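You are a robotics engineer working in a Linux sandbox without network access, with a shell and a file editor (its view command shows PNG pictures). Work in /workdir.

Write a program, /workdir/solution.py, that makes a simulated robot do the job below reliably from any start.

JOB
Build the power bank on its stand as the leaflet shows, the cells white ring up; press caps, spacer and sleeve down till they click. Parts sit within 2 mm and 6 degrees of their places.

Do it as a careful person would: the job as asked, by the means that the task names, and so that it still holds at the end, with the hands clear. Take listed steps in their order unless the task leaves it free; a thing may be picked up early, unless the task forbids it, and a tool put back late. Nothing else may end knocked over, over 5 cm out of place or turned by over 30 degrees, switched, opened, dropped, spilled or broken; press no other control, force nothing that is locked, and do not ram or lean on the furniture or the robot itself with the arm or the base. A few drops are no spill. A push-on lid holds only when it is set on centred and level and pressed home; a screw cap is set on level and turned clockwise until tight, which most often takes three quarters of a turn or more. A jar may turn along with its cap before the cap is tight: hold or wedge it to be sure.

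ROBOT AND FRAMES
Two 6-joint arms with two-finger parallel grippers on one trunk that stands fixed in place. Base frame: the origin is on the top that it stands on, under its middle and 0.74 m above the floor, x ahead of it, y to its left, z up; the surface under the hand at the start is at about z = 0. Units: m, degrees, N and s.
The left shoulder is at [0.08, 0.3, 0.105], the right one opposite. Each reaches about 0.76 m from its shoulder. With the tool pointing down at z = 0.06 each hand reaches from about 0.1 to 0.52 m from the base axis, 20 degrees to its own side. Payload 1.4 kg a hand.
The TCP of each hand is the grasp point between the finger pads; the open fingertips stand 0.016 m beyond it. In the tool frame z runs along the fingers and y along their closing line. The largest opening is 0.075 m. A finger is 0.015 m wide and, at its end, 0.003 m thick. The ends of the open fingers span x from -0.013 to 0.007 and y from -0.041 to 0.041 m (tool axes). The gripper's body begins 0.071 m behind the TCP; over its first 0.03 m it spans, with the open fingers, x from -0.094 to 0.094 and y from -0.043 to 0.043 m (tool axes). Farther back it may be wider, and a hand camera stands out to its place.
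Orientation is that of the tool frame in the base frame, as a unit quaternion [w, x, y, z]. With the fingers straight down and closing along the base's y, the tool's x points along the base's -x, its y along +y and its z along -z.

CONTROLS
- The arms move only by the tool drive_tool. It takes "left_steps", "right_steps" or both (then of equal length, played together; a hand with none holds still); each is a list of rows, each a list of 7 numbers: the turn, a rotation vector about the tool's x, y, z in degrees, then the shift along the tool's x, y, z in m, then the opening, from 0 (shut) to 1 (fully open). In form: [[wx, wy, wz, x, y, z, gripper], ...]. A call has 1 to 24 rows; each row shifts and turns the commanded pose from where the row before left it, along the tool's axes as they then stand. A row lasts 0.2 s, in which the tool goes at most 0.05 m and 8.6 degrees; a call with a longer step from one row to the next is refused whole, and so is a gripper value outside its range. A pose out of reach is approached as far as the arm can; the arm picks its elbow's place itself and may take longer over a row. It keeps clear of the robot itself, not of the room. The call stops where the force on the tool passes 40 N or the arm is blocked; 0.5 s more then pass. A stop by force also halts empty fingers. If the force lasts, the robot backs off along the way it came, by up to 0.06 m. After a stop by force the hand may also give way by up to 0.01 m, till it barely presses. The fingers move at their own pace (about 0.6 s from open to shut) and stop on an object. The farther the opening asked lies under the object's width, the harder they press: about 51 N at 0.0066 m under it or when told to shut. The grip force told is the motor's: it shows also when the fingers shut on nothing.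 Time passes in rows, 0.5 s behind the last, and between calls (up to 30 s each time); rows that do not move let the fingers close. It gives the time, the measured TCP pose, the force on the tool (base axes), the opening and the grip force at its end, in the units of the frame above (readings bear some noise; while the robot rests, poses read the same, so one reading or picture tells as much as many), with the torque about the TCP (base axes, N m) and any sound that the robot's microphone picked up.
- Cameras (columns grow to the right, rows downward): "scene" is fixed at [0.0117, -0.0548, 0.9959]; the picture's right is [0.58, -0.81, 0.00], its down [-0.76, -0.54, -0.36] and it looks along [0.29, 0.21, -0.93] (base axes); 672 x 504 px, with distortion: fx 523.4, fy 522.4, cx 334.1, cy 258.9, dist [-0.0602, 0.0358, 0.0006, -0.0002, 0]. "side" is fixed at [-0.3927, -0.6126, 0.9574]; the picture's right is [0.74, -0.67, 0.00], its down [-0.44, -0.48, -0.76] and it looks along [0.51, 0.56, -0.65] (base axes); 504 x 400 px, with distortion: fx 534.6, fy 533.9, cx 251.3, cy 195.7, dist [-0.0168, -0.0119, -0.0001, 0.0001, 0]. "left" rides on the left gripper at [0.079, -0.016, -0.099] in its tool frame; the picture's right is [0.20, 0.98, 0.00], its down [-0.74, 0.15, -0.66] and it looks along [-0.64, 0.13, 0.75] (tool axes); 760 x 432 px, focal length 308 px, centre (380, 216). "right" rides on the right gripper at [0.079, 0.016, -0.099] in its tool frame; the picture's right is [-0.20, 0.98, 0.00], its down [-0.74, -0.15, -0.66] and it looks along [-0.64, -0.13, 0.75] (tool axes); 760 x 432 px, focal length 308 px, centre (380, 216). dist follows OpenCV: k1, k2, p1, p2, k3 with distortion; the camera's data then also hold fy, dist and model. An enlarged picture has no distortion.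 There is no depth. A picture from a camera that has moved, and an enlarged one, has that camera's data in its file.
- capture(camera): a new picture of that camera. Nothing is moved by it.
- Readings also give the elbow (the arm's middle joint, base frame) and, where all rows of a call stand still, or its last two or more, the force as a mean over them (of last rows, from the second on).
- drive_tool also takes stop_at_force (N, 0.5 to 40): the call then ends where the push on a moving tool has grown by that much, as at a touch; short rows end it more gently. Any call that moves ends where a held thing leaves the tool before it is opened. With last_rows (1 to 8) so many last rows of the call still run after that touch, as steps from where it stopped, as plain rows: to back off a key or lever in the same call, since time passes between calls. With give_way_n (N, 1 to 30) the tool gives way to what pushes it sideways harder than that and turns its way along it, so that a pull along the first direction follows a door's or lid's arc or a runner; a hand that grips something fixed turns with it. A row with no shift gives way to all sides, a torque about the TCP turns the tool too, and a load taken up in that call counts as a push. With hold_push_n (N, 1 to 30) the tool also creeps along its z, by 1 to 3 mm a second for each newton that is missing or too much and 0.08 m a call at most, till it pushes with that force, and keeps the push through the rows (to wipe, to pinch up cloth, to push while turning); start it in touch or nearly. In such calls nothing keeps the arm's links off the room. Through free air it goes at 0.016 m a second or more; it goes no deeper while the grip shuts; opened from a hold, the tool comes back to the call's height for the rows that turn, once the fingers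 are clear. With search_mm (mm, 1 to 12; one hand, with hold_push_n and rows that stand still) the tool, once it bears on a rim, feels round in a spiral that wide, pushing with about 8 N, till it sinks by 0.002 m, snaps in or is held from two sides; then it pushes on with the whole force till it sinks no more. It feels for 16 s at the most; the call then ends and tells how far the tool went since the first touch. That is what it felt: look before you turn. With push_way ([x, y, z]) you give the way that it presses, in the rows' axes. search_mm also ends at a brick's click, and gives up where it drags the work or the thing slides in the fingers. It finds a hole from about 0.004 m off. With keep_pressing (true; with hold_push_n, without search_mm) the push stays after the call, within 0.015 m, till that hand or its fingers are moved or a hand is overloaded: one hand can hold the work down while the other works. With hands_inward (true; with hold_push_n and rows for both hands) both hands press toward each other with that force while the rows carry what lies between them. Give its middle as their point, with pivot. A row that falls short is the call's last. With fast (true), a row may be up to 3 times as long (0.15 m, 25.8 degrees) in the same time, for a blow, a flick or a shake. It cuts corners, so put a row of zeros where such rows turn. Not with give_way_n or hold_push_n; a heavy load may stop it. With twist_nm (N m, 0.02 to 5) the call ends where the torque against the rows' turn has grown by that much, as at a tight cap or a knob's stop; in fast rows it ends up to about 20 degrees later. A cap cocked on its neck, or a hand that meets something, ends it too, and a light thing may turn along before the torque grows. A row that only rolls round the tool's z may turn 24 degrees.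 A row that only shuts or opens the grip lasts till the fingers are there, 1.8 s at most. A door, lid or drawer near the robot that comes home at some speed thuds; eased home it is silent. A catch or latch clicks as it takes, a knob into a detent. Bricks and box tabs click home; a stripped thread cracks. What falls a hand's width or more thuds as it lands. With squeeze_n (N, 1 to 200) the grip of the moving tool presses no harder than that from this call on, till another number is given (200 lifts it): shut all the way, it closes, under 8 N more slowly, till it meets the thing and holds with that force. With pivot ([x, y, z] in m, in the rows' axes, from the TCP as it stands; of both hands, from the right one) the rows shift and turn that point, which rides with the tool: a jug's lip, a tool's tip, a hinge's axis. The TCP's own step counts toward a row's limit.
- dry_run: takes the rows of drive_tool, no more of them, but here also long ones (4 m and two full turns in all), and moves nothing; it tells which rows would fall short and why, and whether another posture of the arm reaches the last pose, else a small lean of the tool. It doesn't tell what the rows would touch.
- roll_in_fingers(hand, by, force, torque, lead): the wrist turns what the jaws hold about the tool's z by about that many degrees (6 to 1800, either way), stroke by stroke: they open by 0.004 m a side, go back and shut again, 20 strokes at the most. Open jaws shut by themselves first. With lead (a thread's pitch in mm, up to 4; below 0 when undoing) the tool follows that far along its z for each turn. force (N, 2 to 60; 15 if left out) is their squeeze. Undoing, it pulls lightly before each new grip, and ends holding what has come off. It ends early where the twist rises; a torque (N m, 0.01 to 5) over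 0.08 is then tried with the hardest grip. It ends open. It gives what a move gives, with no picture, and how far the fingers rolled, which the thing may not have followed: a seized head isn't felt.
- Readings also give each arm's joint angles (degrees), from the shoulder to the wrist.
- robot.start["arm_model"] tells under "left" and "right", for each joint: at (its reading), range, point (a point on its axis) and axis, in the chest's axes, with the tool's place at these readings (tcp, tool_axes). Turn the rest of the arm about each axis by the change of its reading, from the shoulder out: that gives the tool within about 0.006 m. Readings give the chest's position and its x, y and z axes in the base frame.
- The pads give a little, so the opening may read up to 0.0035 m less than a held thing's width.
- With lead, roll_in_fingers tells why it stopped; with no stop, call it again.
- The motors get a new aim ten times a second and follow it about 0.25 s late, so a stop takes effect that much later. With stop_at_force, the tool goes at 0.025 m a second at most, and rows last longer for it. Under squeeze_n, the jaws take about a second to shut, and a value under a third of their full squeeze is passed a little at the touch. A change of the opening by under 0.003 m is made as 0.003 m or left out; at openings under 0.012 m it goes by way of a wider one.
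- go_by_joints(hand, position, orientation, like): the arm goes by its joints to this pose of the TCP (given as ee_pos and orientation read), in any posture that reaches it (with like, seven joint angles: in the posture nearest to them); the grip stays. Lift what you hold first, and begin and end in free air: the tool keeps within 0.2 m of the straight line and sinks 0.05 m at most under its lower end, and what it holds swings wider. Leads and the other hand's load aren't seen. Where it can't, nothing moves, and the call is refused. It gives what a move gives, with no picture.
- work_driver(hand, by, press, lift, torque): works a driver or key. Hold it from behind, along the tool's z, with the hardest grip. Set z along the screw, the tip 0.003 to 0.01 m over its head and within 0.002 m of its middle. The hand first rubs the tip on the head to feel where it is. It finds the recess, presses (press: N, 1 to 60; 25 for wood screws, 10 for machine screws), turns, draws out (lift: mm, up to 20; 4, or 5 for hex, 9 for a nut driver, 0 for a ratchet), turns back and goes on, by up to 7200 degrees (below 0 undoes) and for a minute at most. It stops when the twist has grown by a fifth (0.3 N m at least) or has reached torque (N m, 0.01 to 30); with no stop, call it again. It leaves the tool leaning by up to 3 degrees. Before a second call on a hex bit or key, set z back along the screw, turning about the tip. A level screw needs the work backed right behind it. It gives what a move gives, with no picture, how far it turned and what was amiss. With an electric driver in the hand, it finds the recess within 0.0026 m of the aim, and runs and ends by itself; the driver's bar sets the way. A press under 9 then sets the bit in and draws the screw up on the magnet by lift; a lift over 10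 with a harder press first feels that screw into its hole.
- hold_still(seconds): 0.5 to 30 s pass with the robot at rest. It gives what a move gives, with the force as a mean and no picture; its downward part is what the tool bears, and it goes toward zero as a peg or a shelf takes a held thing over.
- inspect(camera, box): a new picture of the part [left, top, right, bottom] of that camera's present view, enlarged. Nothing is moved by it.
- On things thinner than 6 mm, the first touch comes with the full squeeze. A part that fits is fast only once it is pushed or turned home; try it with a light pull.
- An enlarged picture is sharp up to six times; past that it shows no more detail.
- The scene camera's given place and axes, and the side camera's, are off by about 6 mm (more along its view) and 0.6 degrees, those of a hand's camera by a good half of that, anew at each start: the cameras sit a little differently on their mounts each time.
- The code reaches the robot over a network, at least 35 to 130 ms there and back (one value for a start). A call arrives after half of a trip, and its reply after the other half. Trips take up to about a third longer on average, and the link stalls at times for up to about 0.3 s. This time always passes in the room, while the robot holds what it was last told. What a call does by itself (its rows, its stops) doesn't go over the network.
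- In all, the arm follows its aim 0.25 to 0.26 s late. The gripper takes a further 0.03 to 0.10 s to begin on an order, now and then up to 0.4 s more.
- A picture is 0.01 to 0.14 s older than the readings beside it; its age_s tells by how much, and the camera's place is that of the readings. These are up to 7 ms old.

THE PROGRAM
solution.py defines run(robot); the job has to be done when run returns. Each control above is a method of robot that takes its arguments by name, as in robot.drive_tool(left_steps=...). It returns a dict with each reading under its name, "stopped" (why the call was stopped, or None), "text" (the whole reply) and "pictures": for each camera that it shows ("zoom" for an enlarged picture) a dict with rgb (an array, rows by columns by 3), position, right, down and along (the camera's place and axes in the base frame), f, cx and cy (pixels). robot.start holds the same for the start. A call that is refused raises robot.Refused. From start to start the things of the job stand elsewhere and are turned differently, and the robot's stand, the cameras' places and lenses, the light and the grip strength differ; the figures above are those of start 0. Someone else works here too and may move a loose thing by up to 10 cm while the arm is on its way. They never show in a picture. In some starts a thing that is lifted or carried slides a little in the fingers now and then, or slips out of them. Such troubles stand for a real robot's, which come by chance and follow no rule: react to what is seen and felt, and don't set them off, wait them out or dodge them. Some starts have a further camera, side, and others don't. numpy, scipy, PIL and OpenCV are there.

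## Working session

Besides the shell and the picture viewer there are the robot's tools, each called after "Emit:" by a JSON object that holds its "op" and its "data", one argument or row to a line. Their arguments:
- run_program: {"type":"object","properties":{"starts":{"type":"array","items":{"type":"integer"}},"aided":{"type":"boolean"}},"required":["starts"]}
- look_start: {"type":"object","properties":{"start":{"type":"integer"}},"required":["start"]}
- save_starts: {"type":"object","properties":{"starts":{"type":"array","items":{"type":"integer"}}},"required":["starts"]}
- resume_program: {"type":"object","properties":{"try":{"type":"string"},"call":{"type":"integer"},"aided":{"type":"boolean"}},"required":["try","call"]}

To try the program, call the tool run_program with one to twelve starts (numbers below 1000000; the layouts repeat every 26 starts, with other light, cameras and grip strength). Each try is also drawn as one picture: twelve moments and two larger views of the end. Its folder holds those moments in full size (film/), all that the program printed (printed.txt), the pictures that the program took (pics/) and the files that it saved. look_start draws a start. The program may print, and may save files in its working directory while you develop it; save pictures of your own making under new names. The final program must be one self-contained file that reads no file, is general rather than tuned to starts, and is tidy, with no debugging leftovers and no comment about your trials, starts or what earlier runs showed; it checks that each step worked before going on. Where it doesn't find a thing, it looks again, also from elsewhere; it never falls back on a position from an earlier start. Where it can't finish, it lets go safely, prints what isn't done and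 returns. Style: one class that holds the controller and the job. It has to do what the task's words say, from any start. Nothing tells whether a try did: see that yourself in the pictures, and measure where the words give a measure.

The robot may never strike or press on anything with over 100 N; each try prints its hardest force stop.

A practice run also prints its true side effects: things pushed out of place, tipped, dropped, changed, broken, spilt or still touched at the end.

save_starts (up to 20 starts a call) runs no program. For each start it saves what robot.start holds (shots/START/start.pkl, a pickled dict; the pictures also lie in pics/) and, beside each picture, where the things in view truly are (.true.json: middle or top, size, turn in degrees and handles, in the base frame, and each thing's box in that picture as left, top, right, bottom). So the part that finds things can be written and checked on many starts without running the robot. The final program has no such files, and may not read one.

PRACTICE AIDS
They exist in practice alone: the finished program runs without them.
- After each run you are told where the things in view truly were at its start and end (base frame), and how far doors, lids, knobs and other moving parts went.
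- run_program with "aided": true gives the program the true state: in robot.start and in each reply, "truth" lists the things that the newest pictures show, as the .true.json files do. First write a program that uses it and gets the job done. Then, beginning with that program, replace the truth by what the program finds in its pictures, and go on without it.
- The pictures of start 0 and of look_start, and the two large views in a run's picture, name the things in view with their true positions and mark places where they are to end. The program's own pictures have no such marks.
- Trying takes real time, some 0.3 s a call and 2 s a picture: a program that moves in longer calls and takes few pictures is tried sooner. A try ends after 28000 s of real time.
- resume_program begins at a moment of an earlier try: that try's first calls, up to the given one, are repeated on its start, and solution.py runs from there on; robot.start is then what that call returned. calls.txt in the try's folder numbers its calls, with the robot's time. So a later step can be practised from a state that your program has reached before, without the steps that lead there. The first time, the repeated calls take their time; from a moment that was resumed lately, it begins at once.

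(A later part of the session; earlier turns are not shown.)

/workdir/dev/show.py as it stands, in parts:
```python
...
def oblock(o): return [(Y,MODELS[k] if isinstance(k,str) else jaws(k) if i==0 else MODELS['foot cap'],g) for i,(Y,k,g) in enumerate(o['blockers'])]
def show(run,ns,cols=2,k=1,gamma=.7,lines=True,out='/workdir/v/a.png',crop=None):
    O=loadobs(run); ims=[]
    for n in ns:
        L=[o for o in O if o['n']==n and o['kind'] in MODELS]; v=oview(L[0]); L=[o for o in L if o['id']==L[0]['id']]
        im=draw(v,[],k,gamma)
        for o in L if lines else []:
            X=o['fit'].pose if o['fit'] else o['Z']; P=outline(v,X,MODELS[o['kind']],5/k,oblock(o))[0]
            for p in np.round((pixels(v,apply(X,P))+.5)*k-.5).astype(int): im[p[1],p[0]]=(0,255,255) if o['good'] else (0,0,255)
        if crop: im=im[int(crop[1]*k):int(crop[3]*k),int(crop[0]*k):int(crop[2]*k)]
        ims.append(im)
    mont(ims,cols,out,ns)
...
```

```bash
cd /workdir; cat > dev/pics.py <<'E'
import sys,glob,cv2,numpy as np
run=sys.argv[1]; ns=[int(x) for x in sys.argv[2].split(',')]; cols=int(sys.argv[3]) if len(sys.argv)>3 else 3
W=int(sys.argv[4]) if len(sys.argv)>4 else 520
ims=[]
for n in ns:
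    f=sorted(glob.glob(f'/workdir/runs/{run}/pics/{n:03d}_*.png'))[0]
    im=cv2.imread(f); im=cv2.resize(im,(W,int(W*im.shape[0]/im.shape[1])),interpolation=cv2.INTER_AREA)
    im=(255*(im/255.)**.8).astype(np.uint8)
    H=int(W*.6); o=np.zeros((H,W,3),np.uint8)
    if im.shape[0]>H: im=cv2.resize(im,(int(W*H/im.shape[0]),H),interpolation=cv2.INTER_AREA)
    o[:im.shape[0],:im.shape[1]]=im
    cv2.putText(o,str(n),(5,20),0,.7,(0,255,255),2); ims.append(o)
while len(ims)%cols: ims.append(np.zeros_like(ims[0]))
cv2.imwrite('/workdir/v/a.png',np.vstack([np.hstack(ims[i:i+cols]) for i in range(0,len(ims),cols)]))
E
python3 dev/pics.py 066_start217 537,538,540,542,544,549,554,557,569,571,576,577,580,585,587,588 4 400; ls runs/066_start217/pics | grep png | awk -F_ '$1>=628 && $1<=720' | tr '\n' ' '
```

```text
628_zoom.png 630_zoom.png 632_zoom.png 637_zoom.png 638_zoom.png 640_zoom.png 642_zoom.png 645_zoom.png 649_zoom.png 652_zoom.png 678_zoom.png 679_zoom.png 680_scene.png 681_zoom.png 682_zoom.png 683_zoom.png 684_zoom.png 685_zoom.png 686_zoom.png 687_zoom.png 688_zoom.png 689_zoom.png 691_zoom.png 693_zoom.png 700_zoom.png 701_zoom.png 706_zoom.png 707_zoom.png 708_scene.png 709_zoom.png 710_zoom.png 711_zoom.png 712_zoom.png 713_zoom.png 714_zoom.png 715_zoom.png 716_zoom.png 717_zoom.png 719_zoom.png 720_zoom.png 
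```

View /workdir/v/a.png

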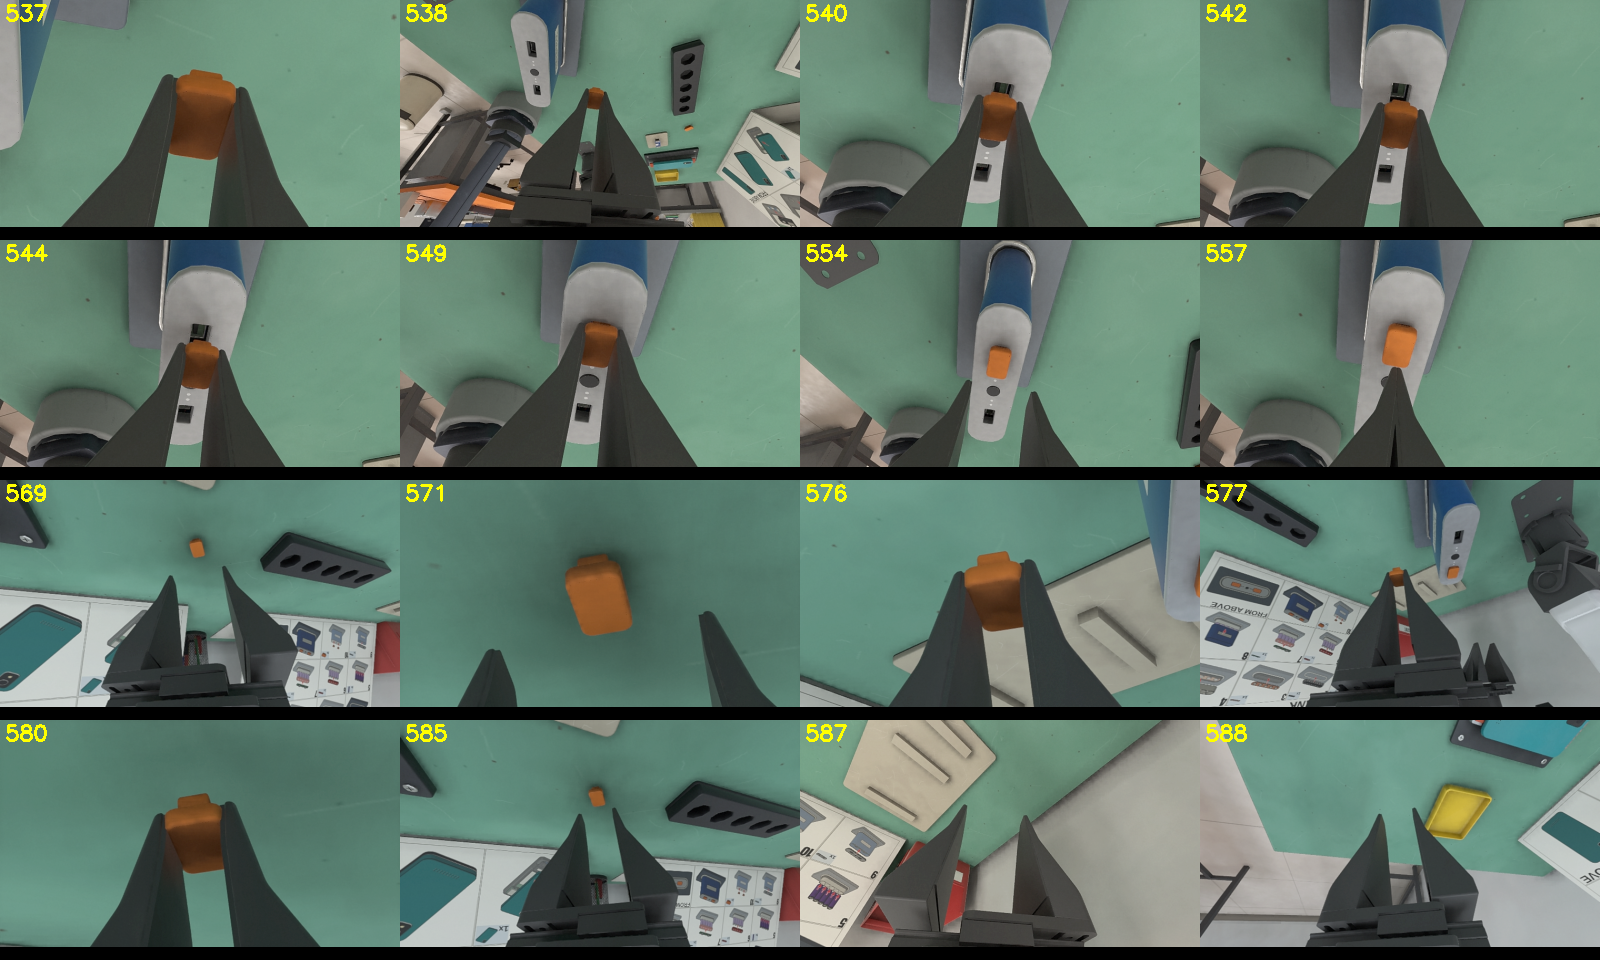

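```bash
cd /workdir; python3 dev/pics.py 066_start217 607,608,637,638,640,642,645,649,652,678,680,700 4 400
```

```text
(no output)
```

View /workdir/v/a.png

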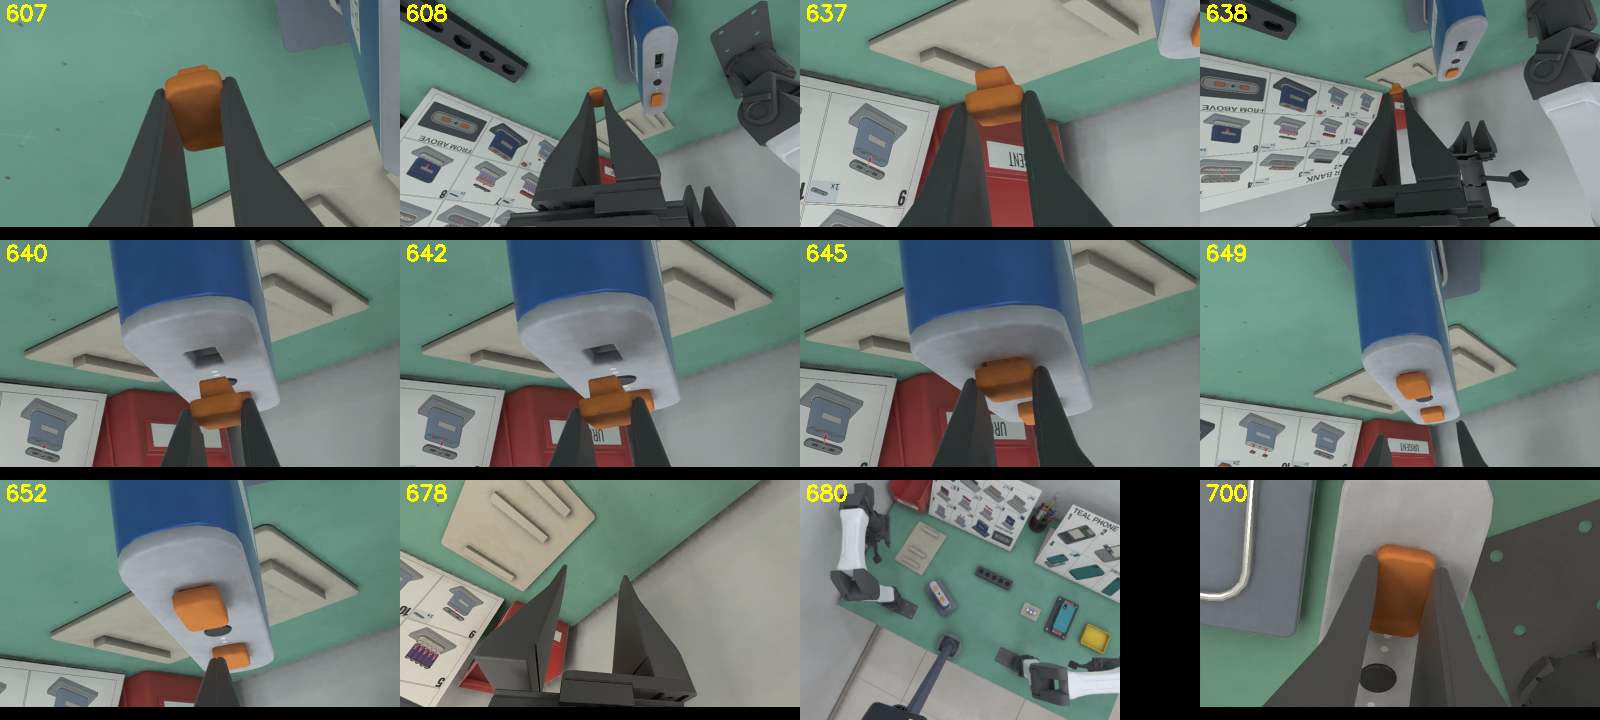

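```bash
cd /workdir; sed -n 420,803p src/g_class.py
```

```text
            self.park(self.mate(hand))
            try:
                self.travel(hand, self.posture(hand, X[k]))
            except Trouble:
                costs[h] += 30 * alike[h] ** 4
                continue
            costs += 30 * alike
            costs[1 - h] += 5
            yield hand
            seen += np.linalg.norm(apply(self.pose(thing), thing.shape.middle) - middle) < 0.05
        if not seen:
            raise Trouble('a place cannot be seen from close by')

    def supported(self, thing, X):
        """Whether there is room for the thing at the pose X, and anything for it to rest on."""
        if room_distance(self.room(), apply(X, thing.shape.middle)[None] + 0.02 * EZ) < -0.005:
            return False
        points = placed(X, load_balls(np.eye(4), thing.shape))
        gaps = [self.distance(other, points).min() for other in self.others(thing)]
        return points[:, 2].min() < 0.022 or min(gaps) < 0.012

    def identify(self, thing, poses, views):
        """Gives the thing the pose that explains the most edges in the views: one of the given ones, either way
        up, or a rest on a level surface or on a seat at their place. In doubt it rests, and upright."""
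        def suppose(X, tilt):
            A = adjoint(shift(*thing.shape.middle) @ frame(X[:3, :3].T))
            self.restart(thing, None, X, A @ spread(4, 4, 4, tilt, tilt, 5) @ A.T)

        def rated(X, tilt):
            suppose(X, tilt)
            option = Record(pose=X, tilt=tilt, fitted=X, match=0, least=1, score=0)
            favour = (1.2 if X[2, 2] > 0.7 else 1) * (1.1 if tilt == 1 else 1)
            for view in views:
                if fit := self.measure(view, thing, STILL):
                    option.score += fit.count * max(2 * fit.match - 1, 0) * favour
                    option.least = min(option.least, fit.match)
                    if (match := fit.match * min(fit.share / 0.6, 1)) > option.match:
                        option.match, option.fitted = match, self.pose(view.camera) @ fit.pose
            return option

        twins, seats = thing.part.twins, [self.pose(self.stand) @ seat for seat in self.free_seats(thing.part)[::2]]
        rests, lowest = laid(thing.part, poses[0]), apply(poses[0], thing.shape.corners)[:, 2].min()
        rests += [shift(z=lowest) @ X for X in rests if lowest > 8 * MM]
        rests += [X for X in seats if np.linalg.norm(apply(X - poses[0], thing.shape.middle)) < 0.015]
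        options = [rated(X @ twin, 6) for X in poses for twin in twins] + [rated(X, 1) for X in rests]
        for option in sorted(options, key=lambda option: option.score)[-2:]:
            options += [rated(option.fitted @ twin, 3) for twin in twins]
        self.note('identify', thing, ' '.join('%d%s:%d/%d' % (tilt_of(o.pose) / DEG, 'r' * (o.tilt == 1), o.score, o.match * 100) for o in options))
        best = max(options, key=lambda option: option.score)
        suppose(best.pose, best.tilt)
        tinted = any(np.sum(votes[silhouette(view, inv(eye) @ best.fitted, thing.shape, 0)] - 0.4) > 0
                     for view, eye, votes in self.sights(views, thing))
        if best.match < 0.7 or best.least < 0.55 or not tinted or not self.supported(thing, best.fitted):
            return False
        if not any([self.observe(view, thing) for view in views]):
            return False
        if thing.kind == 'cell':
            self.read_ends(views, thing)
        X = self.pose(thing)
        gap = apply(X, thing.shape.corners)[:, 2].min() - self.floor(thing)
        if gap < 3 * MM:
            self.update(X[2:3, :3] @ self.rates(thing)[:3], np.eye(1) / (0.5 * MM) ** 2, [-gap / (0.5 * MM) ** 2])
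        return True

    def leads(self, thing, views):
        """Rough poses of the missing thing: first the least tried, and of those the ones near its last place."""
        def best(region):
            likely = likely_poses(sights, thing.shape, thing.part.rests, region, 0.05)
            return [X for X, merit in likely[:3] if merit > 0.06]

        def tries(X, places):
            return sum(np.linalg.norm((apply(X, thing.shape.middle) - place)[:2]) < 0.03 for place in places)

        sights, everywhere = self.sights(views, thing), np.c_[BENCH, [0, 0.03 + self.stack_height()]]
        poses, before = best(everywhere), len(thing.tried)
        if thing.last is not None:
            near = np.clip(thing.last + [[-0.13, -0.13, -1], [0.13, 0.13, 0.02]], *everywhere)
            poses = (best(near) or [shift(*thing.last[:2])]) + poses
        for X in sorted(poses, key=lambda X: tries(X, thing.tried)):
            middle = apply(X, thing.shape.middle)
            fresh = tries(X, thing.tried) < 3 and not tries(X, thing.tried[before:])
            if fresh and room_distance(self.room(), middle[None] + 0.04 * EZ) > 0:
                self.note('rough', thing, middle)
                yield X
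                thing.tried.append(middle)

    def examine(self, thing, X, views):
        """Looks from close by whether the thing lies near the pose X."""
        shape, wide, close = thing.shape, [], []
        self.restart(thing, None, X, STILL)
        region = np.c_[apply(X, shape.middle)[:2] + [[-0.08], [0.08]], [0, 0.03 + self.stack_height()]]
        for hand in self.close_views(thing):
            wide.append(self.kept(self.photograph(hand.camera)))
            for other in self.found():
                nearby = other.kind in ('stand', 'holder') or self.distance(other, apply(X, shape.middle)) < 0.08
                if nearby and other is not thing and (other.parent is None or other.part.snaps):
                    self.observe(wide[-1], other, 0.8)
            poses = likely_poses(self.sights(wide + views, thing), shape, thing.part.rests, region, 0.004)[:3]
            if poses[0][1] > 0.03:
                self.restart(thing, None, poses[0][0], STILL)
            close.append(self.kept(self.photograph(hand.camera, [thing])))
        self.note('closeup', thing, wide, close, views, [X for X, _ in poses])
        return self.identify(thing, [X for X, _ in poses], close[-2:])

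    def track_down(self, thing, views):
        """Finds a thing that may lie anyhow: roughly by its colour, then by its edges."""
        for X in self.leads(thing, views):
            try:
                if self.examine(thing, X, views):
                    thing.last = None
                    return
            except Trouble as trouble:
                print(f'{thing.kind}: {trouble}')
                self.let_go()
            thing.pose = None

    def in_place(self, thing, overview):
        """Whether a fitted part still sits in its seat, as far as the overview or else a look from close by shows."""
        if self.observe(overview, thing, 0.8):
            return True
        absent = False
        for hand in self.close_views(thing):
            self.observe(self.photograph(hand.camera), self.stand, 0.7, (STILL, SHOVE))
            fit = self.measure(self.photograph(hand.camera, [thing]), thing, STILL)
            if fit and fit.share >= 0.3:
                if fit.match > 0.6:
                    return True
                absent = True
        return not absent

    def uppermost(self):
        """The fitted parts that only rest in their seats, kind by kind from the top down."""
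        layers = [self.built(kind) for kind in reversed(PARTS) if self.built(kind)]
        return list(itertools.takewhile(lambda things: things[0].part.seats and not things[0].part.snaps, layers))

    def stack_height(self):
        return max(t.seat[2, 3] + t.shape.high[2] for t in self.built())

    # ------------------------------------------------------------ moving

    def joints(self, name):
        angles = np.array(self.reading[name + '_joint angles'])[[0, 1, 3, 4, 5, 6]]
        return (angles - [0, 0, 90, 0, 90, 0]) * SIGNS[name] * DEG

    def width(self, hand):
        return self.reading[hand.name + '_width']

    def take_reading(self, reading):
        """A joint that has turned has a new play, and its offset has changed a little."""
        self.reading = reading
        self.clicks += reading['text'].count('snap')
        for hand in self.hands:
            read = self.joints(hand.name)
            travel, hand.read = np.abs(read - hand.read), read
            stays = np.exp(-travel / (0.6 * DEG))
            keep = np.ones(len(self.cov))
            keep[hand.slot] = np.r_[np.ones(6), stays]
            self.cov *= np.outer(keep, keep)
            hand.error[1] *= stays
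            drift = DRIFT ** 2 * (travel + 0.5 * travel[1:4].sum())
            self.loosen(hand, np.diag(np.r_[drift, PLAY ** 2 * (1 - stays ** 2)]))

    def anchor(self, hand):
        """Makes the present pose the commanded one, from which all rows are counted."""
        aim = hand.read
        X = forward(hand.base, aim)
        quaternion, angles = Rotation.from_matrix(X[:3, :3]).as_quat(), self.reading[hand.name + '_joint angles']
        self.take_reading(self.robot.go_by_joints(hand=hand.name, position=X[:3, 3].tolist(),
                                                  orientation=np.roll(quaternion, 1).tolist(), like=list(angles)))
        hand.aim, hand.anchored = aim, True

    def send(self, hand, aims, **options):
        """Leads the arm's command through the given joint angles. Close to the robot's body it asks first."""
        path = [hand.aim]
        for goal in aims:
            splits = (np.linspace(path[-1], goal, count) for count in itertools.count(2))
            path += list(next(split for split in splits if np.all(strides(hand.base, split) <= 1.05))[1:])
        for first in range(0, len(path) - 1, 24):
            stretch = np.array(path[first:first + 25])
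            rows = {hand.name + '_steps': [[*(d[3:] / DEG).tolist(), *d[:3].tolist(), hand.opening / OPEN]
                                           for d in steps(hand.base, stretch)]}
            close = hand.anchored and body_room(hand, stretch).min() < 0.015
            if close and 'fall short' in self.robot.dry_run(**rows)['text']:
                self.caution = min(self.caution + CAUTION, 4 * CAUTION)
                raise Trouble(f'the {hand.name} arm would meet the robot')
            self.take_reading(self.robot.drive_tool(**rows, **options))
            if self.reading['stopped'] or 'out of reach' in self.reading['text']:
                hand.aim, hand.anchored = hand.read, False
                if 'left the tool' in self.reading['text'] and hand.held:
                    self.lose(hand)
                raise Trouble(f'the {hand.name} arm was stopped: {self.reading["stopped"] or "out of reach"}')
            hand.aim = stretch[-1]

    def follow(self, hand, goals, scatter=2.0, **options):
        """Leads each joint through the goals, ahead of them by the angle that its friction takes. What is
        missed at the end corrects the tracked command and the friction, unless scatter is None (in touch)."""
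        goals = np.array(goals)
        still = np.abs(goals - hand.read).max(0) < 0.06 * DEG
        aims, at, side, run, total = [], hand.read, np.zeros(6), np.zeros(6), 0
        for goal in goals:
            way = np.where(still | (np.abs(goal - at) < 1e-6), side, np.sign(goal - at))
            run, total = np.abs(goal - at) + run * (way == side), total + np.abs(goal - at).max()
            at, side = goal, way
            aims.append(np.clip(goal + hand.sag + hand.friction * side, *LIMITS))
        trail = np.array([hand.aim] + aims)
        try:
            self.send(hand, aims, **options)
            if scatter and strides(hand.base, [hand.read, goals[-1]]).max() > 0.8:
                hand.anchored = False
                raise Trouble(f'the {hand.name} arm is blocked')
        except Trouble:
            if 'left the tool' not in self.reading['text']:
                self.send(hand, trail[max(np.abs(trail - hand.read).sum(1).argmin() - 1, 0)::-1])
            raise
        hand.lag_cov += np.diag([0.2 * DEG, 0.12 * DEG]) ** 2 * total
        if scatter and self.push(hand) < TOUCH:
            rates = np.c_[np.ones(6), side] * (run > 0.8 * DEG)[:, None]
            PH = np.einsum('jab,jb->ja', hand.lag_cov, rates)
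            gain = PH / (np.sum(PH * rates, 1) + (scatter * SCATTER) ** 2)[:, None]
            change = gain * np.clip(goals[-1] - hand.read, -2 * DEG, 2 * DEG)[:, None]
            hand.lag_cov -= gain[:, :, None] * PH[:, None]
            hand.sag = np.clip(hand.sag + change[:, 0], -3.5 * DEG, 3.5 * DEG)
            hand.friction = np.clip(hand.friction + change[:, 1], 0.3 * FRICTION, 2 * FRICTION)

    def move(self, hand, stops, pace=1.0, **options):
        """Turns the joints to each stop in turn, easing in and out."""
        goals = [hand.read]
        for stop in stops:
            count = int(strides(hand.base, np.linspace(goals[-1], stop, 5)).sum(0).max() * 1.6 / pace) + 2
            goals += list(goals[-1] + np.outer(eased(count), stop - goals[-1]))
        self.follow(hand, goals[1:], **options)

    def glide(self, hand, X, speed=0.03, start=None, **options):
        """Takes the tool along a straight line to the pose X, from where it is or else from the given start."""
        start = self.pose(hand) if start is None else start
        d = offset(start, X)
        count = int(max(np.linalg.norm(d[:3]), 0.15 * np.linalg.norm(d[3:])) / speed / 0.2) + 3
        self.follow(hand, [self.posture(hand, nudge(start, t * d)) for t in eased(count)], **options)

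    def approach(self, hand, goal):
        """Brings the joints that are off the goal to it, slowly and always from the same side."""
        back = BACK * (np.abs(goal - hand.read) > 1e-9)
        start = np.maximum(goal - back, LIMITS[0])
        count = 3 + int(np.abs(start - hand.read).max() / (3 * DEG))
        self.follow(hand, [*(hand.read + np.outer(eased(count), start - hand.read)),
                           *(goal + np.outer(np.linspace(1, 0, 10) ** 2, start - goal))], 1.0)

    def lower(self, hand, X, within, short=4 * MM):
        """Takes the tool straight down to the pose X, and mends its height with the shoulder. It may stop
        short by so much where it meets something."""
        self.glide(hand, X, 0.02)
        for _ in range(7):
            miss = offset(X, self.pose(hand))
            self.note('lowered', miss)
            high = self.pose(hand)[2, 3] - X[2, 3]
            if self.push(hand) > TOUCH:
                if high < short:
                    return
                self.send(hand, [hand.read + hand.sag])
                self.rise(hand, 0.02)
                raise Trouble(f'the {hand.name} fingers have landed on something')
            if abs(miss[0]) > 3.5 * MM or abs(miss[1]) > 2.5 * MM:
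                self.glide(hand, frame(p=0.008 * upward(X)) @ X)
                self.glide(hand, X, 0.01)
            elif abs(high) > within:
                self.approach(hand, hand.read + SHOULDER_ONLY * high / self.reach(hand))
            else:
                return

    def reach(self, hand):
        """The shoulder's lever."""
        return np.linalg.norm(self.pose(hand)[:2, 3] - hand.base[:2]) - SHOULDER[0]

    def give(self, hand):
        """How far the command has to lie under what the tool bears on for a push of a few newtons."""
        return np.clip(0.07 * self.reach(hand) ** 2, 0.004, 0.012)

    def grip(self, hand, opening, **options):
        hand.opening = float(np.clip(opening, 0, OPEN))
        self.send(hand, [hand.aim], **options)

    def posture(self, hand, X):
        """The joint readings that bring the tool to the pose X, or as near to it as they can. Where a joint
        is at its limit, the place of the fingertips counts for more than their direction."""
        inward = unit((hand.base - X[:3, 3]) * [1, 1, 0] - EZ * max(X[2, 3] - 0.2, 0))
        while np.isnan(q := inverse(hand.base, X)).any():
            X = frame(p=0.01 * inward) @ X
            if not inward @ (hand.base - X[:3, 3]) > 0:
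                raise Trouble('a pose is out of reach')
        error, weights = hand.error.sum(0), np.diag([1, 1, 1, 0.03, 0.03, 0.03]) @ adjoint(shift(z=-TIP))
        low, high = np.maximum(LIMITS[0] + DEG + error, np.minimum(q, STRETCHED)), LIMITS[1] - DEG + error
        for _ in range(0 if np.all(q == q.clip(low, high)) else 4):
            q = q.clip(low, high)
            A = weights @ jacobian(hand.base, q) * ((q > low) & (q < high))
            q = q + np.linalg.solve(A.T @ A + 1e-4 * np.eye(6), A.T @ weights @ offset(forward(hand.base, q), X))
        return q.clip(low, high) - error

    def stance(self, hand, outward, roll=0, radius=0.2, lean=3):
        """The folded arm, its hand over everything on the table, swung outward and with its wrist rolled."""
        side = np.sign(hand.base[1])
        X = flat(*hand.base, side * outward) @ shift(radius, 0, 0.165) @ turn(EY, -lean * DEG) @ DOWN
        return inverse(hand.base, X) - side * roll * np.eye(6)[5]

    def room(self):
        if self.field is None:
            self.field = distance_field(self.heights, self.bins)
        return self.field

    def clearance(self, hand, q, near=(), width=None):
        """The room that the arm has to spare in each posture. The fingers may touch the near things. With
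        a width, it is that of the empty hand, so wide open, when the other arm is out of the way."""
        q, carried = np.nan_to_num(q), hand_balls(hand, width or max(hand.opening, self.width(hand)))
        if hand.held and not width:
            carried = np.vstack([carried, load_balls(hand.held.pose, hand.held.shape)])
        centres, radii, spare = arm_balls(hand.base, q + hand.error.sum(0), carried)
        gaps = np.minimum(room_distance(self.room(), centres) + 0.005, centres[..., 2] + 0.01 * (radii < 0.004))
        for X, radius, height in FIXTURES:
            own = (np.arange(len(radii)) >= len(carried)) & np.allclose(X[:3, 3], hand.base)
            apart = prism_distance(X, (radius, radius, height), radius, centres)
            gaps = np.minimum(gaps, apart - np.minimum(radii, 0.015) + own)
        for thing in self.found() + self.ribs:
            if all(thing is not h.held for h in self.hands):
                exempt = (radii < 0.015) * any(thing is t for t in near)
                topples = thing.kind == 'cell' and thing.parent is None and abs(thing.pose[2, 2]) > 0.7
                gaps = np.minimum(gaps, self.distance(thing, centres) + exempt - 3 * MM * topples)
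        if not width:
            mate = self.mate(hand)
            for centre, radius, _ in zip(*arm_balls(mate.base, mate.read + mate.error.sum(0), ROUGH_HAND)):
                gaps = np.minimum(gaps, np.linalg.norm(centres - centre, axis=-1) - radius - 0.02)
        return np.minimum((gaps - radii - spare).min(-1), body_room(hand, q + hand.sag) - self.caution)

    def mate(self, hand):
        return self.hands[hand is self.hands[0]]

    def route(self, hand, goal):
        """Stops on a clear way to the goal: lifted and drawn in as far as the things on the way demand."""
        def lifted(q):
            X = forward(hand.base, q + hand.error.sum(0))
            inward = unit((hand.base - X[:3, 3]) * [1, 1, 0])
            room = max(np.linalg.norm(X[:2, 3] - hand.base[:2]) - 0.2, -0.1)
            stops = [self.posture(hand, frame(p=EZ * up + inward * min(back, room)) @ X)
                     for up in (0.03, 0.06, 0.1, 0.15, 0.2) for back in (0, 0.06, 0.14, 0.3) if back < 2 * up]
            return [q] + [stop for stop in stops if abs(stop[0] - q[0]) < 50 * DEG]

        ends = np.array([hand.read, goal])
        poses, slim = forward(hand.base, ends), np.minimum(self.clearance(hand, ends), 0.02)

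        def spare(a, b):
            q = np.linspace(a, b, int(np.abs(b - a).max() / (4 * DEG)) + 3)
            away = np.linalg.norm((forward(hand.base, q)[:, None] - poses) * [0.05, 0.05, 0.05, 1], axis=(2, 3))
            wanted = np.minimum(slim - 0.003 + 0.12 * away, 0.022).min(1)
            return min((self.clearance(hand, q) - wanted).min(), 0)

        def length(a, b):
            return np.abs((b - a) * [2, 3, 2, 1, 1, 0.7]).max() + 0.1 * (a is not b)

        starts, finishes = ([(q, spare(end, q) if k else 0) for k, q in enumerate(lifted(end))] for end in ends)
        ways = sorted(itertools.product(starts, finishes), key=lambda w: (
            length(starts[0][0], w[0][0]) + length(w[0][0], w[1][0]) + length(w[1][0], finishes[0][0])))
        best, stops = -np.inf, None
        for (a, room_a), (b, room_b) in ways:
            if min(room_a, room_b) > best and (room := min(room_a, room_b, spare(a, b))) > best:
                best, stops = room, [a, b, goal]
            if best == 0:
                break
        self.note('route', hand, best, stops)
        return [q for q, before in zip(stops, [hand.read] + stops) if np.abs(q - before).max() > 1e-9], best

    def travel(self, hand, goal):
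        if not hand.anchored and self.clearance(hand, hand.read) > 0.008:
            self.anchor(hand)
        stops, room = self.route(hand, goal)
        if room < -0.015:
            raise Trouble(f'the {hand.name} arm has no clear way')
        if stops:
            self.move(hand, stops, 0.3 if room < -0.004 else 0.8 if hand.held else 1.0)

    def park(self, hand, outward=60, roll=0):
        """Folds the arm and swings it outward by so many degrees, or as near to that as there is room."""
        stances = np.array([self.stance(hand, a * DEG, roll * DEG) for a in np.linspace(outward, 0, 5)])
        best = stances[np.minimum(self.clearance(hand, stances, width=OPEN), 0.03).argmax()]
        if np.abs(best - hand.read).max() > 3 * DEG:
            self.travel(hand, best)
```

```bash
cd /workdir; cat src/f_job.py
```

```text
# ---------------------------------------------------------------- the job

DOWN = turn(EY, np.pi)
FLIPS = np.array([np.eye(4), turn(EZ, np.pi)])
TIP = 16 * MM


def resting(kind, axis, degrees):
    """The pose of a part that lies on the table, turned over about the axis, with its middle over the origin."""
    over = turn(axis, degrees * DEG)
    corners = apply(over, MODELS[kind].corners)
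    return shift(*-(corners.min(0) + corners.max(0))[:2] / 2, -corners[:, 2].min()) @ over


def grips(width, tips, along=(0,), leans=range(-30, 41, 10), bite=0.0, spin=0, roll=0, cost=0):
    """Grips on a part that rests rolled about its length: how wide it is there, the fingertips' heights and
    their places along it (mm). The fingers close across the part turned by spin, and lean about a point that
    is a bite behind their tips (degrees)."""
    return [Record(pose=flat(x * MM, 0, (z + max(bite, 4 * abs(np.sin(lean * DEG)))) * MM, spin * DEG)
                   @ turn(EY, -lean * DEG) @ DOWN @ shift(z=bite * MM - TIP),
                   width=width * MM, roll=roll, cost=cost + abs(x) / 10)
            for z in tips for x in along for lean in leans]


def part(kind, seats=(), lead=0, sink=0, fitting=(), carrying=(), turning=(), squeeze=0, guides=(), pushed=False,
         taps=(), waits=0.0, tumbles=(), twins=(0, 180)):
    """A part's data, lengths in mm. Seats: x and z on the stand. Lead: how high over its seat it first meets
    its place. Sink: how far it then goes in by the shoulder alone. Its grips serve for fitting it, only for
    carrying it, or only for turning it over between the hands. Guides: the parts that show its place.
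    Pushed: it is pressed home while held. Taps: x, z and the gap at which the fingertips press it home.
    Waits: the height at which it is laid out. Tumbles: the turns after which it also lies still."""
    shape, holds = MODELS[kind], [*fitting, *carrying, *turning]
    middle = shift(z=shape.bodies[0][0][:, 2].mean())
    return Record(kind=kind, seats=[shift(x * MM, 0, z * MM) for x, z in seats], lead=lead * MM, sink=sink * MM,
                  grips=np.array([inv(resting(kind, EX, hold.roll)) @ hold.pose for hold in holds]),
                  widths=np.array([hold.width for hold in holds]), costs=np.array([hold.cost for hold in holds]),
                  fitting=slice(len(fitting)), upright=slice(len(fitting) + len(carrying)), squeeze=squeeze,
                  guides=guides, pushed=pushed, taps=np.multiply(taps, MM), snaps=pushed or bool(taps),
                  waits=shift(z=waits * MM), thin=shape.high[2] < 0.02,
                  rests=[np.eye(4)] + [resting(kind, *tumble) for tumble in tumbles],
                  twins=[middle @ turn(EX, a * DEG) @ inv(middle) for a in twins])


def overturned(width, tips, thickness, along=(0, -32, 32)):
    """The grips on a long part that lies upside down or on its side."""
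    return grips(width, [tips], along, roll=180) + grips(thickness, [width - 12], along[:1], roll=90, cost=2)


ALONG = (0, -32, 32)
PARTS = {p.kind: p for p in (
    part('stand', twins=[0]),
    part('holder', twins=[0]),
    part('foot cap', [(0, 14)], 4.5, 1.5, grips(29.4, [2.6], ALONG), [], overturned(29.4, 3, 9.8),
         20, ('stand',), taps=[(x, 5, 0) for x in (0, 15, -15)], waits=13, tumbles=[(EX, 180)]),
    part('plate', [(0, 19)], 7.5, 1, grips(21.4, [-0.6], ALONG), [], overturned(21.4, 0, 3),
         15, ('stand',), waits=13, tumbles=[(EX, 180)]),
    part('spacer', [(0, 21)], 4, 2, grips(22.2, [10]) + grips(22.2, [17], cost=3),
         grips(22.2, [10], ALONG[1:]) + grips(22.2, [17], ALONG[1:], cost=3),
         grips(22.2, [10], ALONG, roll=180) + grips(22, [10], (-10.5, 10.5), roll=90),
         30, ('stand',), True, [(x, 22, 8) for x in (10.5, -10.5)], tumbles=[(EX, 90)], twins=(0, 90, 180, 270)),
    part('cell', [(x, 22) for x in ROW], 21, 6, grips(18.4, [50], leans=range(-40, 41, 10), bite=6),
         grips(18.4, [50], leans=[*range(-100, -49, 10), *range(50, 101, 10)], bite=6),
         grips(18.4, [50], leans=range(-105, 106, 15), bite=6, roll=180),
         25, ('spacer', 'stand', 'cell'), tumbles=[(EY, 90)]),
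    part('bridge', [(0, 79.5)], 7.5, 6, grips(25.4, [3.5], ALONG), [], overturned(25.4, 3, 10.3),
         25, ('spacer', 'stand', 'cell'), waits=2.5),
    part('board', [(0, 89.8)], 4.7, 2, grips(18.5, [-1.7], ALONG) + grips(6.6, [3.5], PORTS, cost=2), [],
         overturned(18.5, 5, 2.5), 15, ('bridge', 'stand'), waits=13, tumbles=[(EX, 125), (EX, 180)]),
    part('sleeve', [(0, 19)], 71, 6, grips(29.4, [60, 46, 33]) + grips(29.4, [25], leans=(0, 10), cost=1),
         grips(29.4, [60], ALONG[1:]), [],
         30, ('bridge', 'stand', 'board'), True, tumbles=[(EX, 90)]),
    part('top cap', [(0, 101.5)], 4, 2, grips(29.4, [3.8], ALONG), grips(29.4, [1.5], ALONG), overturned(29.4, 1, 7),
         20, ('sleeve', 'stand'), taps=[(x, 7, 14) for x in (0, 15, -15)], tumbles=[(EX, 180)]),
    part('dust cap', [(x, 103.5) for x in PORTS], 5, 4, grips(12, [5]),
         grips(12, [3]) + grips(20, [4], leans=range(-60, 61, 10), spin=90, cost=1), grips(6, [5.6], roll=180),
         15, ('top cap', 'sleeve'), taps=[(x, 9, 0) for x in (0, 1, -1)], tumbles=[(EX, 59), (EX, 90), (EX, 180)]))}

# Where there is no room for a straight grip, the fingers come askew, and the part gives way as they close.
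SKEW_ANGLES = np.array([*itertools.product((0, -15, 15), (0, -18, 18)), (-30, 0), (30, 0)])
SKEWS = np.array([shift(z=TIP) @ turn(EX, a) @ turn(EZ, b) @ shift(z=-TIP) for a, b in SKEW_ANGLES * DEG])
SKEW_COSTS = np.abs(SKEW_ANGLES).sum(1) / 3
MEETINGS = np.array([flat(x, y, 0.19, yaw * DEG) @ turn(EY, -lean * DEG) @ DOWN @ turn(EZ, roll * DEG)
                     for x in (0.23, 0.29) for y in (-0.05, 0.05) for yaw in range(-90, 91, 30)
                     for lean in (40, 65, 90) for roll in range(-90, 91, 30)])
PASSING = 30
LOOKALIKES = (('spacer', 'top cap'), ('foot cap', 'holder', 'fingers'))
PEEKS = np.array([turn(EZ, yaw * DEG) @ turn(EY, lean * DEG) @ DOWN @ shift(*back) for yaw in range(0, 360, 20)
                  for lean in (-30, -15, 0, 15, 30) for back in ((0.015, 0, -0.09), (0.03, 0, -0.13))])
SEARCH_ORDER = ['stand', 'plate', 'sleeve', 'top cap', 'bridge', 'board', 'spacer', 'holder', 'foot cap',
                *['dust cap'] * 2, *['cell'] * 5]

# The sleeve is too wide to be gripped as it lies. One finger dips into an open end, under the upper wall,
# and tips it up about its far edge till the wall is in line with the fingers and can be pinched.
ENDS = np.array([np.eye(4), shift(z=86 * MM) @ turn(EY, np.pi)])
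RIM, FAR_EDGE, BITE = shift(0, 14.1 * MM, 86 * MM), shift(y=-14.7 * MM), 20 * MM
DIPS = np.array([28, 35, 42]) * DEG
PINCHES = np.array([shift(x * MM, 0, -BITE) @ turn(EY, lean * DEG) @ DOWN @ flip @ shift(z=-TIP)
                    for x in (-22, 0, 22) for lean in range(-45, 46, 15) for flip in FLIPS])


def hooking(dip, share):
    """In the lying sleeve's axes: where a pinch is counted from, when that share of the tipping is done."""
    tipped = FAR_EDGE @ turn(EX, -share * dip) @ inv(FAR_EDGE)
    return tipped @ RIM @ turn(EX, (share - 1) * dip) @ shift(y=(1 - share) * BITE * np.tan(dip) / 2)


BEFORE, HOOKED, TIPPED = (np.array([hooking(dip, share) @ shift(z=back) @ PINCHES for dip in DIPS])
                          for share, back in ((0, BITE + 14 * MM), (0, 0), (1, 0)))
HOOK_COSTS = np.array([[-6], [-4], [4]]) + (PINCHES[:, 0, 3] / 0.025) ** 2

SIGNS = {'left': np.array([-1, 1, 1, 1, 1, -1]), 'right': np.array([1, 1, 1, 1, -1, 1])}
FRICTION = np.array([0.4, 1.0, 0.75, 0.55, 0.45, 0.35]) * DEG
SCATTER = np.array([0.1, 0.2, 0.27, 0.15, 0.08, 0.13]) * DEG
BACK = np.array([1.3, 1.5, 1.8, 1.5, 1.3, 1.5]) * DEG
OFFSETS = np.array([1.6, 0.8, 1.0, 3, 2, 3.5]) * DEG
WANDER = np.diag(np.r_[OFFSETS / 4, np.zeros(6)] ** 2)
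DRIFT = np.array([0.15, 0.35, 0.2, 0.2, 0.15, 0.15]) * DEG
PLAY, TOUCH, CAUTION = 0.1 * DEG, 6.5, 4 * MM
SHOULDER_ONLY = np.eye(6)[1]
STILL, SLIP = np.zeros((6, 6)), spread(4, 0.1, 4, 0.5, 7, 0.3)
SHOVE = spread(6, 6, 0.1, 0.1, 0.1, 3)
SURVEYS = (((0, 0), (45, 0)), ((20, 0), (60, 90)), ((35, 90), (0, 90), (0, -90)))
# How far the left and the right arm swing outward, and how the wrists are rolled to see what is beside the bases.
LOOKOUTS = ((60, 60, 0), (50, 50, -90), (-45, 60, 0), (60, -45, 0), (0, 0, 0), (80, 80, 90), (-80, 30, 0), (30, -80, 0))


def symmetries(kind, X):
    """The turns about its own axis after which a thing at pose X looks the same and can be gripped."""
    if kind == 'cell':
        level = np.arctan2(X[2, 1], X[2, 0])
        return np.array([turn(EZ, level + a * DEG) for a in range(0, 360, 15 if abs(X[2, 2]) > 0.7 else 180)])
    return FLIPS[:1] if kind == 'sleeve' and X[2, 2] < 0.7 else FLIPS


def laid(part, X):
    """The poses in which a part lies still on the table, at the place and in the direction that it has at pose X."""
    shape = MODELS[part.kind]
    long = np.argmax(shape.high - shape.low)
    place, heading = apply(X, shape.middle)[:2], np.arctan2(*X[1::-1, long])
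    return [flat(*place, 0, heading - np.arctan2(*rest[1::-1, long])) @ flip @ rest
            for rest in part.rests for flip in FLIPS[:1 + (abs(rest[2, 2]) < 0.9)]]


def depth_of(X, shape, grip):
    """How far the fingertips reach down beside a thing at pose X."""
    tool = X @ grip
    return apply(X, shape.corners)[:, 2].max() - apply(tool, EZ * TIP)[2] + 5 * MM * np.sin(tilt_of(tool @ DOWN))


def upward(X):
    """The steepest way along which the fingers of a tool at pose X can be drawn off what lies between them."""
    return unit(EZ - X[:3, 1] * X[2, 1])


def tip_height(X, width):
    """The height of the lower fingertip (with a negative width, of the upper one), for arrays of tool poses."""
    return X[..., 2, 3] + TIP * X[..., 2, 2] - np.abs(X[..., 2, 1]) * width / 2 - np.abs(X[..., 2, 0]) * 4 * MM


def touching(X):
    """The tool pose X, shifted till the lowest part of its closed fingertips is at the origin."""
    corners = apply(X, [(6 * MM, 0, TIP), (-5 * MM, 0, TIP)])
    return frame(p=-corners[corners[:, 2] < corners[:, 2].min() + MM].mean(0)) @ X


RAKES = np.array([shift(z=2.5 * MM) @ touching(turn(EZ, yaw * DEG) @ turn(EY, lean * DEG) @ turn(EX, roll * DEG) @ DOWN)
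                  for yaw in range(0, 360, 15) for lean in range(-30, 31, 15) for roll in range(-48, 49, 12)])
CLOSED_FINGERS = np.array([(x, y * (2.5 + 0.2 * up), 16 - up)
                           for up in range(0, 33, 4) for x in (7, -5 - up) for y in (-1, 1)]) * MM


def lever(shape):
    """How far from its middle a part's fit is felt."""
    return min(1.8 * (shape.high[0] - shape.high[1]), 0.048)


def sideways(miss, shape):
    """How far a miss puts the worse end of a part aside."""
    return np.hypot(miss[0], abs(miss[1]) + lever(shape) * abs(miss[5]))


def excess(amount, scale):
    return (np.maximum(amount, 0) / scale) ** 2


def eased(count):
    return (1 - np.cos(np.arange(1, count + 1) * np.pi / count)) / 2


def best_turns(rates, miss):
    """The joint turns, the shoulder's left out, that promise the least miss when their own scatter is counted."""
    options = []
    for chosen in itertools.product((0, 1), (0,), (0, 1), (0, 1), (0, 1), (0, 1)):
        A = rates * chosen
        turns = -np.linalg.solve(A.T @ A + 20 * np.eye(6), A.T @ miss)
        if any(chosen):
            options.append((np.sum((miss + A @ turns) ** 2) + 0.4 * np.sum((A * SCATTER) ** 2), turns * chosen))
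    return min(options, key=lambda option: option[0])[1]


def level_spread(X, *sigma):
    """A spread along the base's axes, carried into those of the pose X."""
    A = adjoint(frame(X[:3, :3].T))
    return A @ spread(*sigma) @ A.T


def finger_spread(X, cov):
    """A spread about the fingertips along the tool's axes, carried into those of a thing held at pose X."""
    A = adjoint(inv(X) @ shift(z=TIP - 4 * MM))
    return A @ cov @ A.T
```

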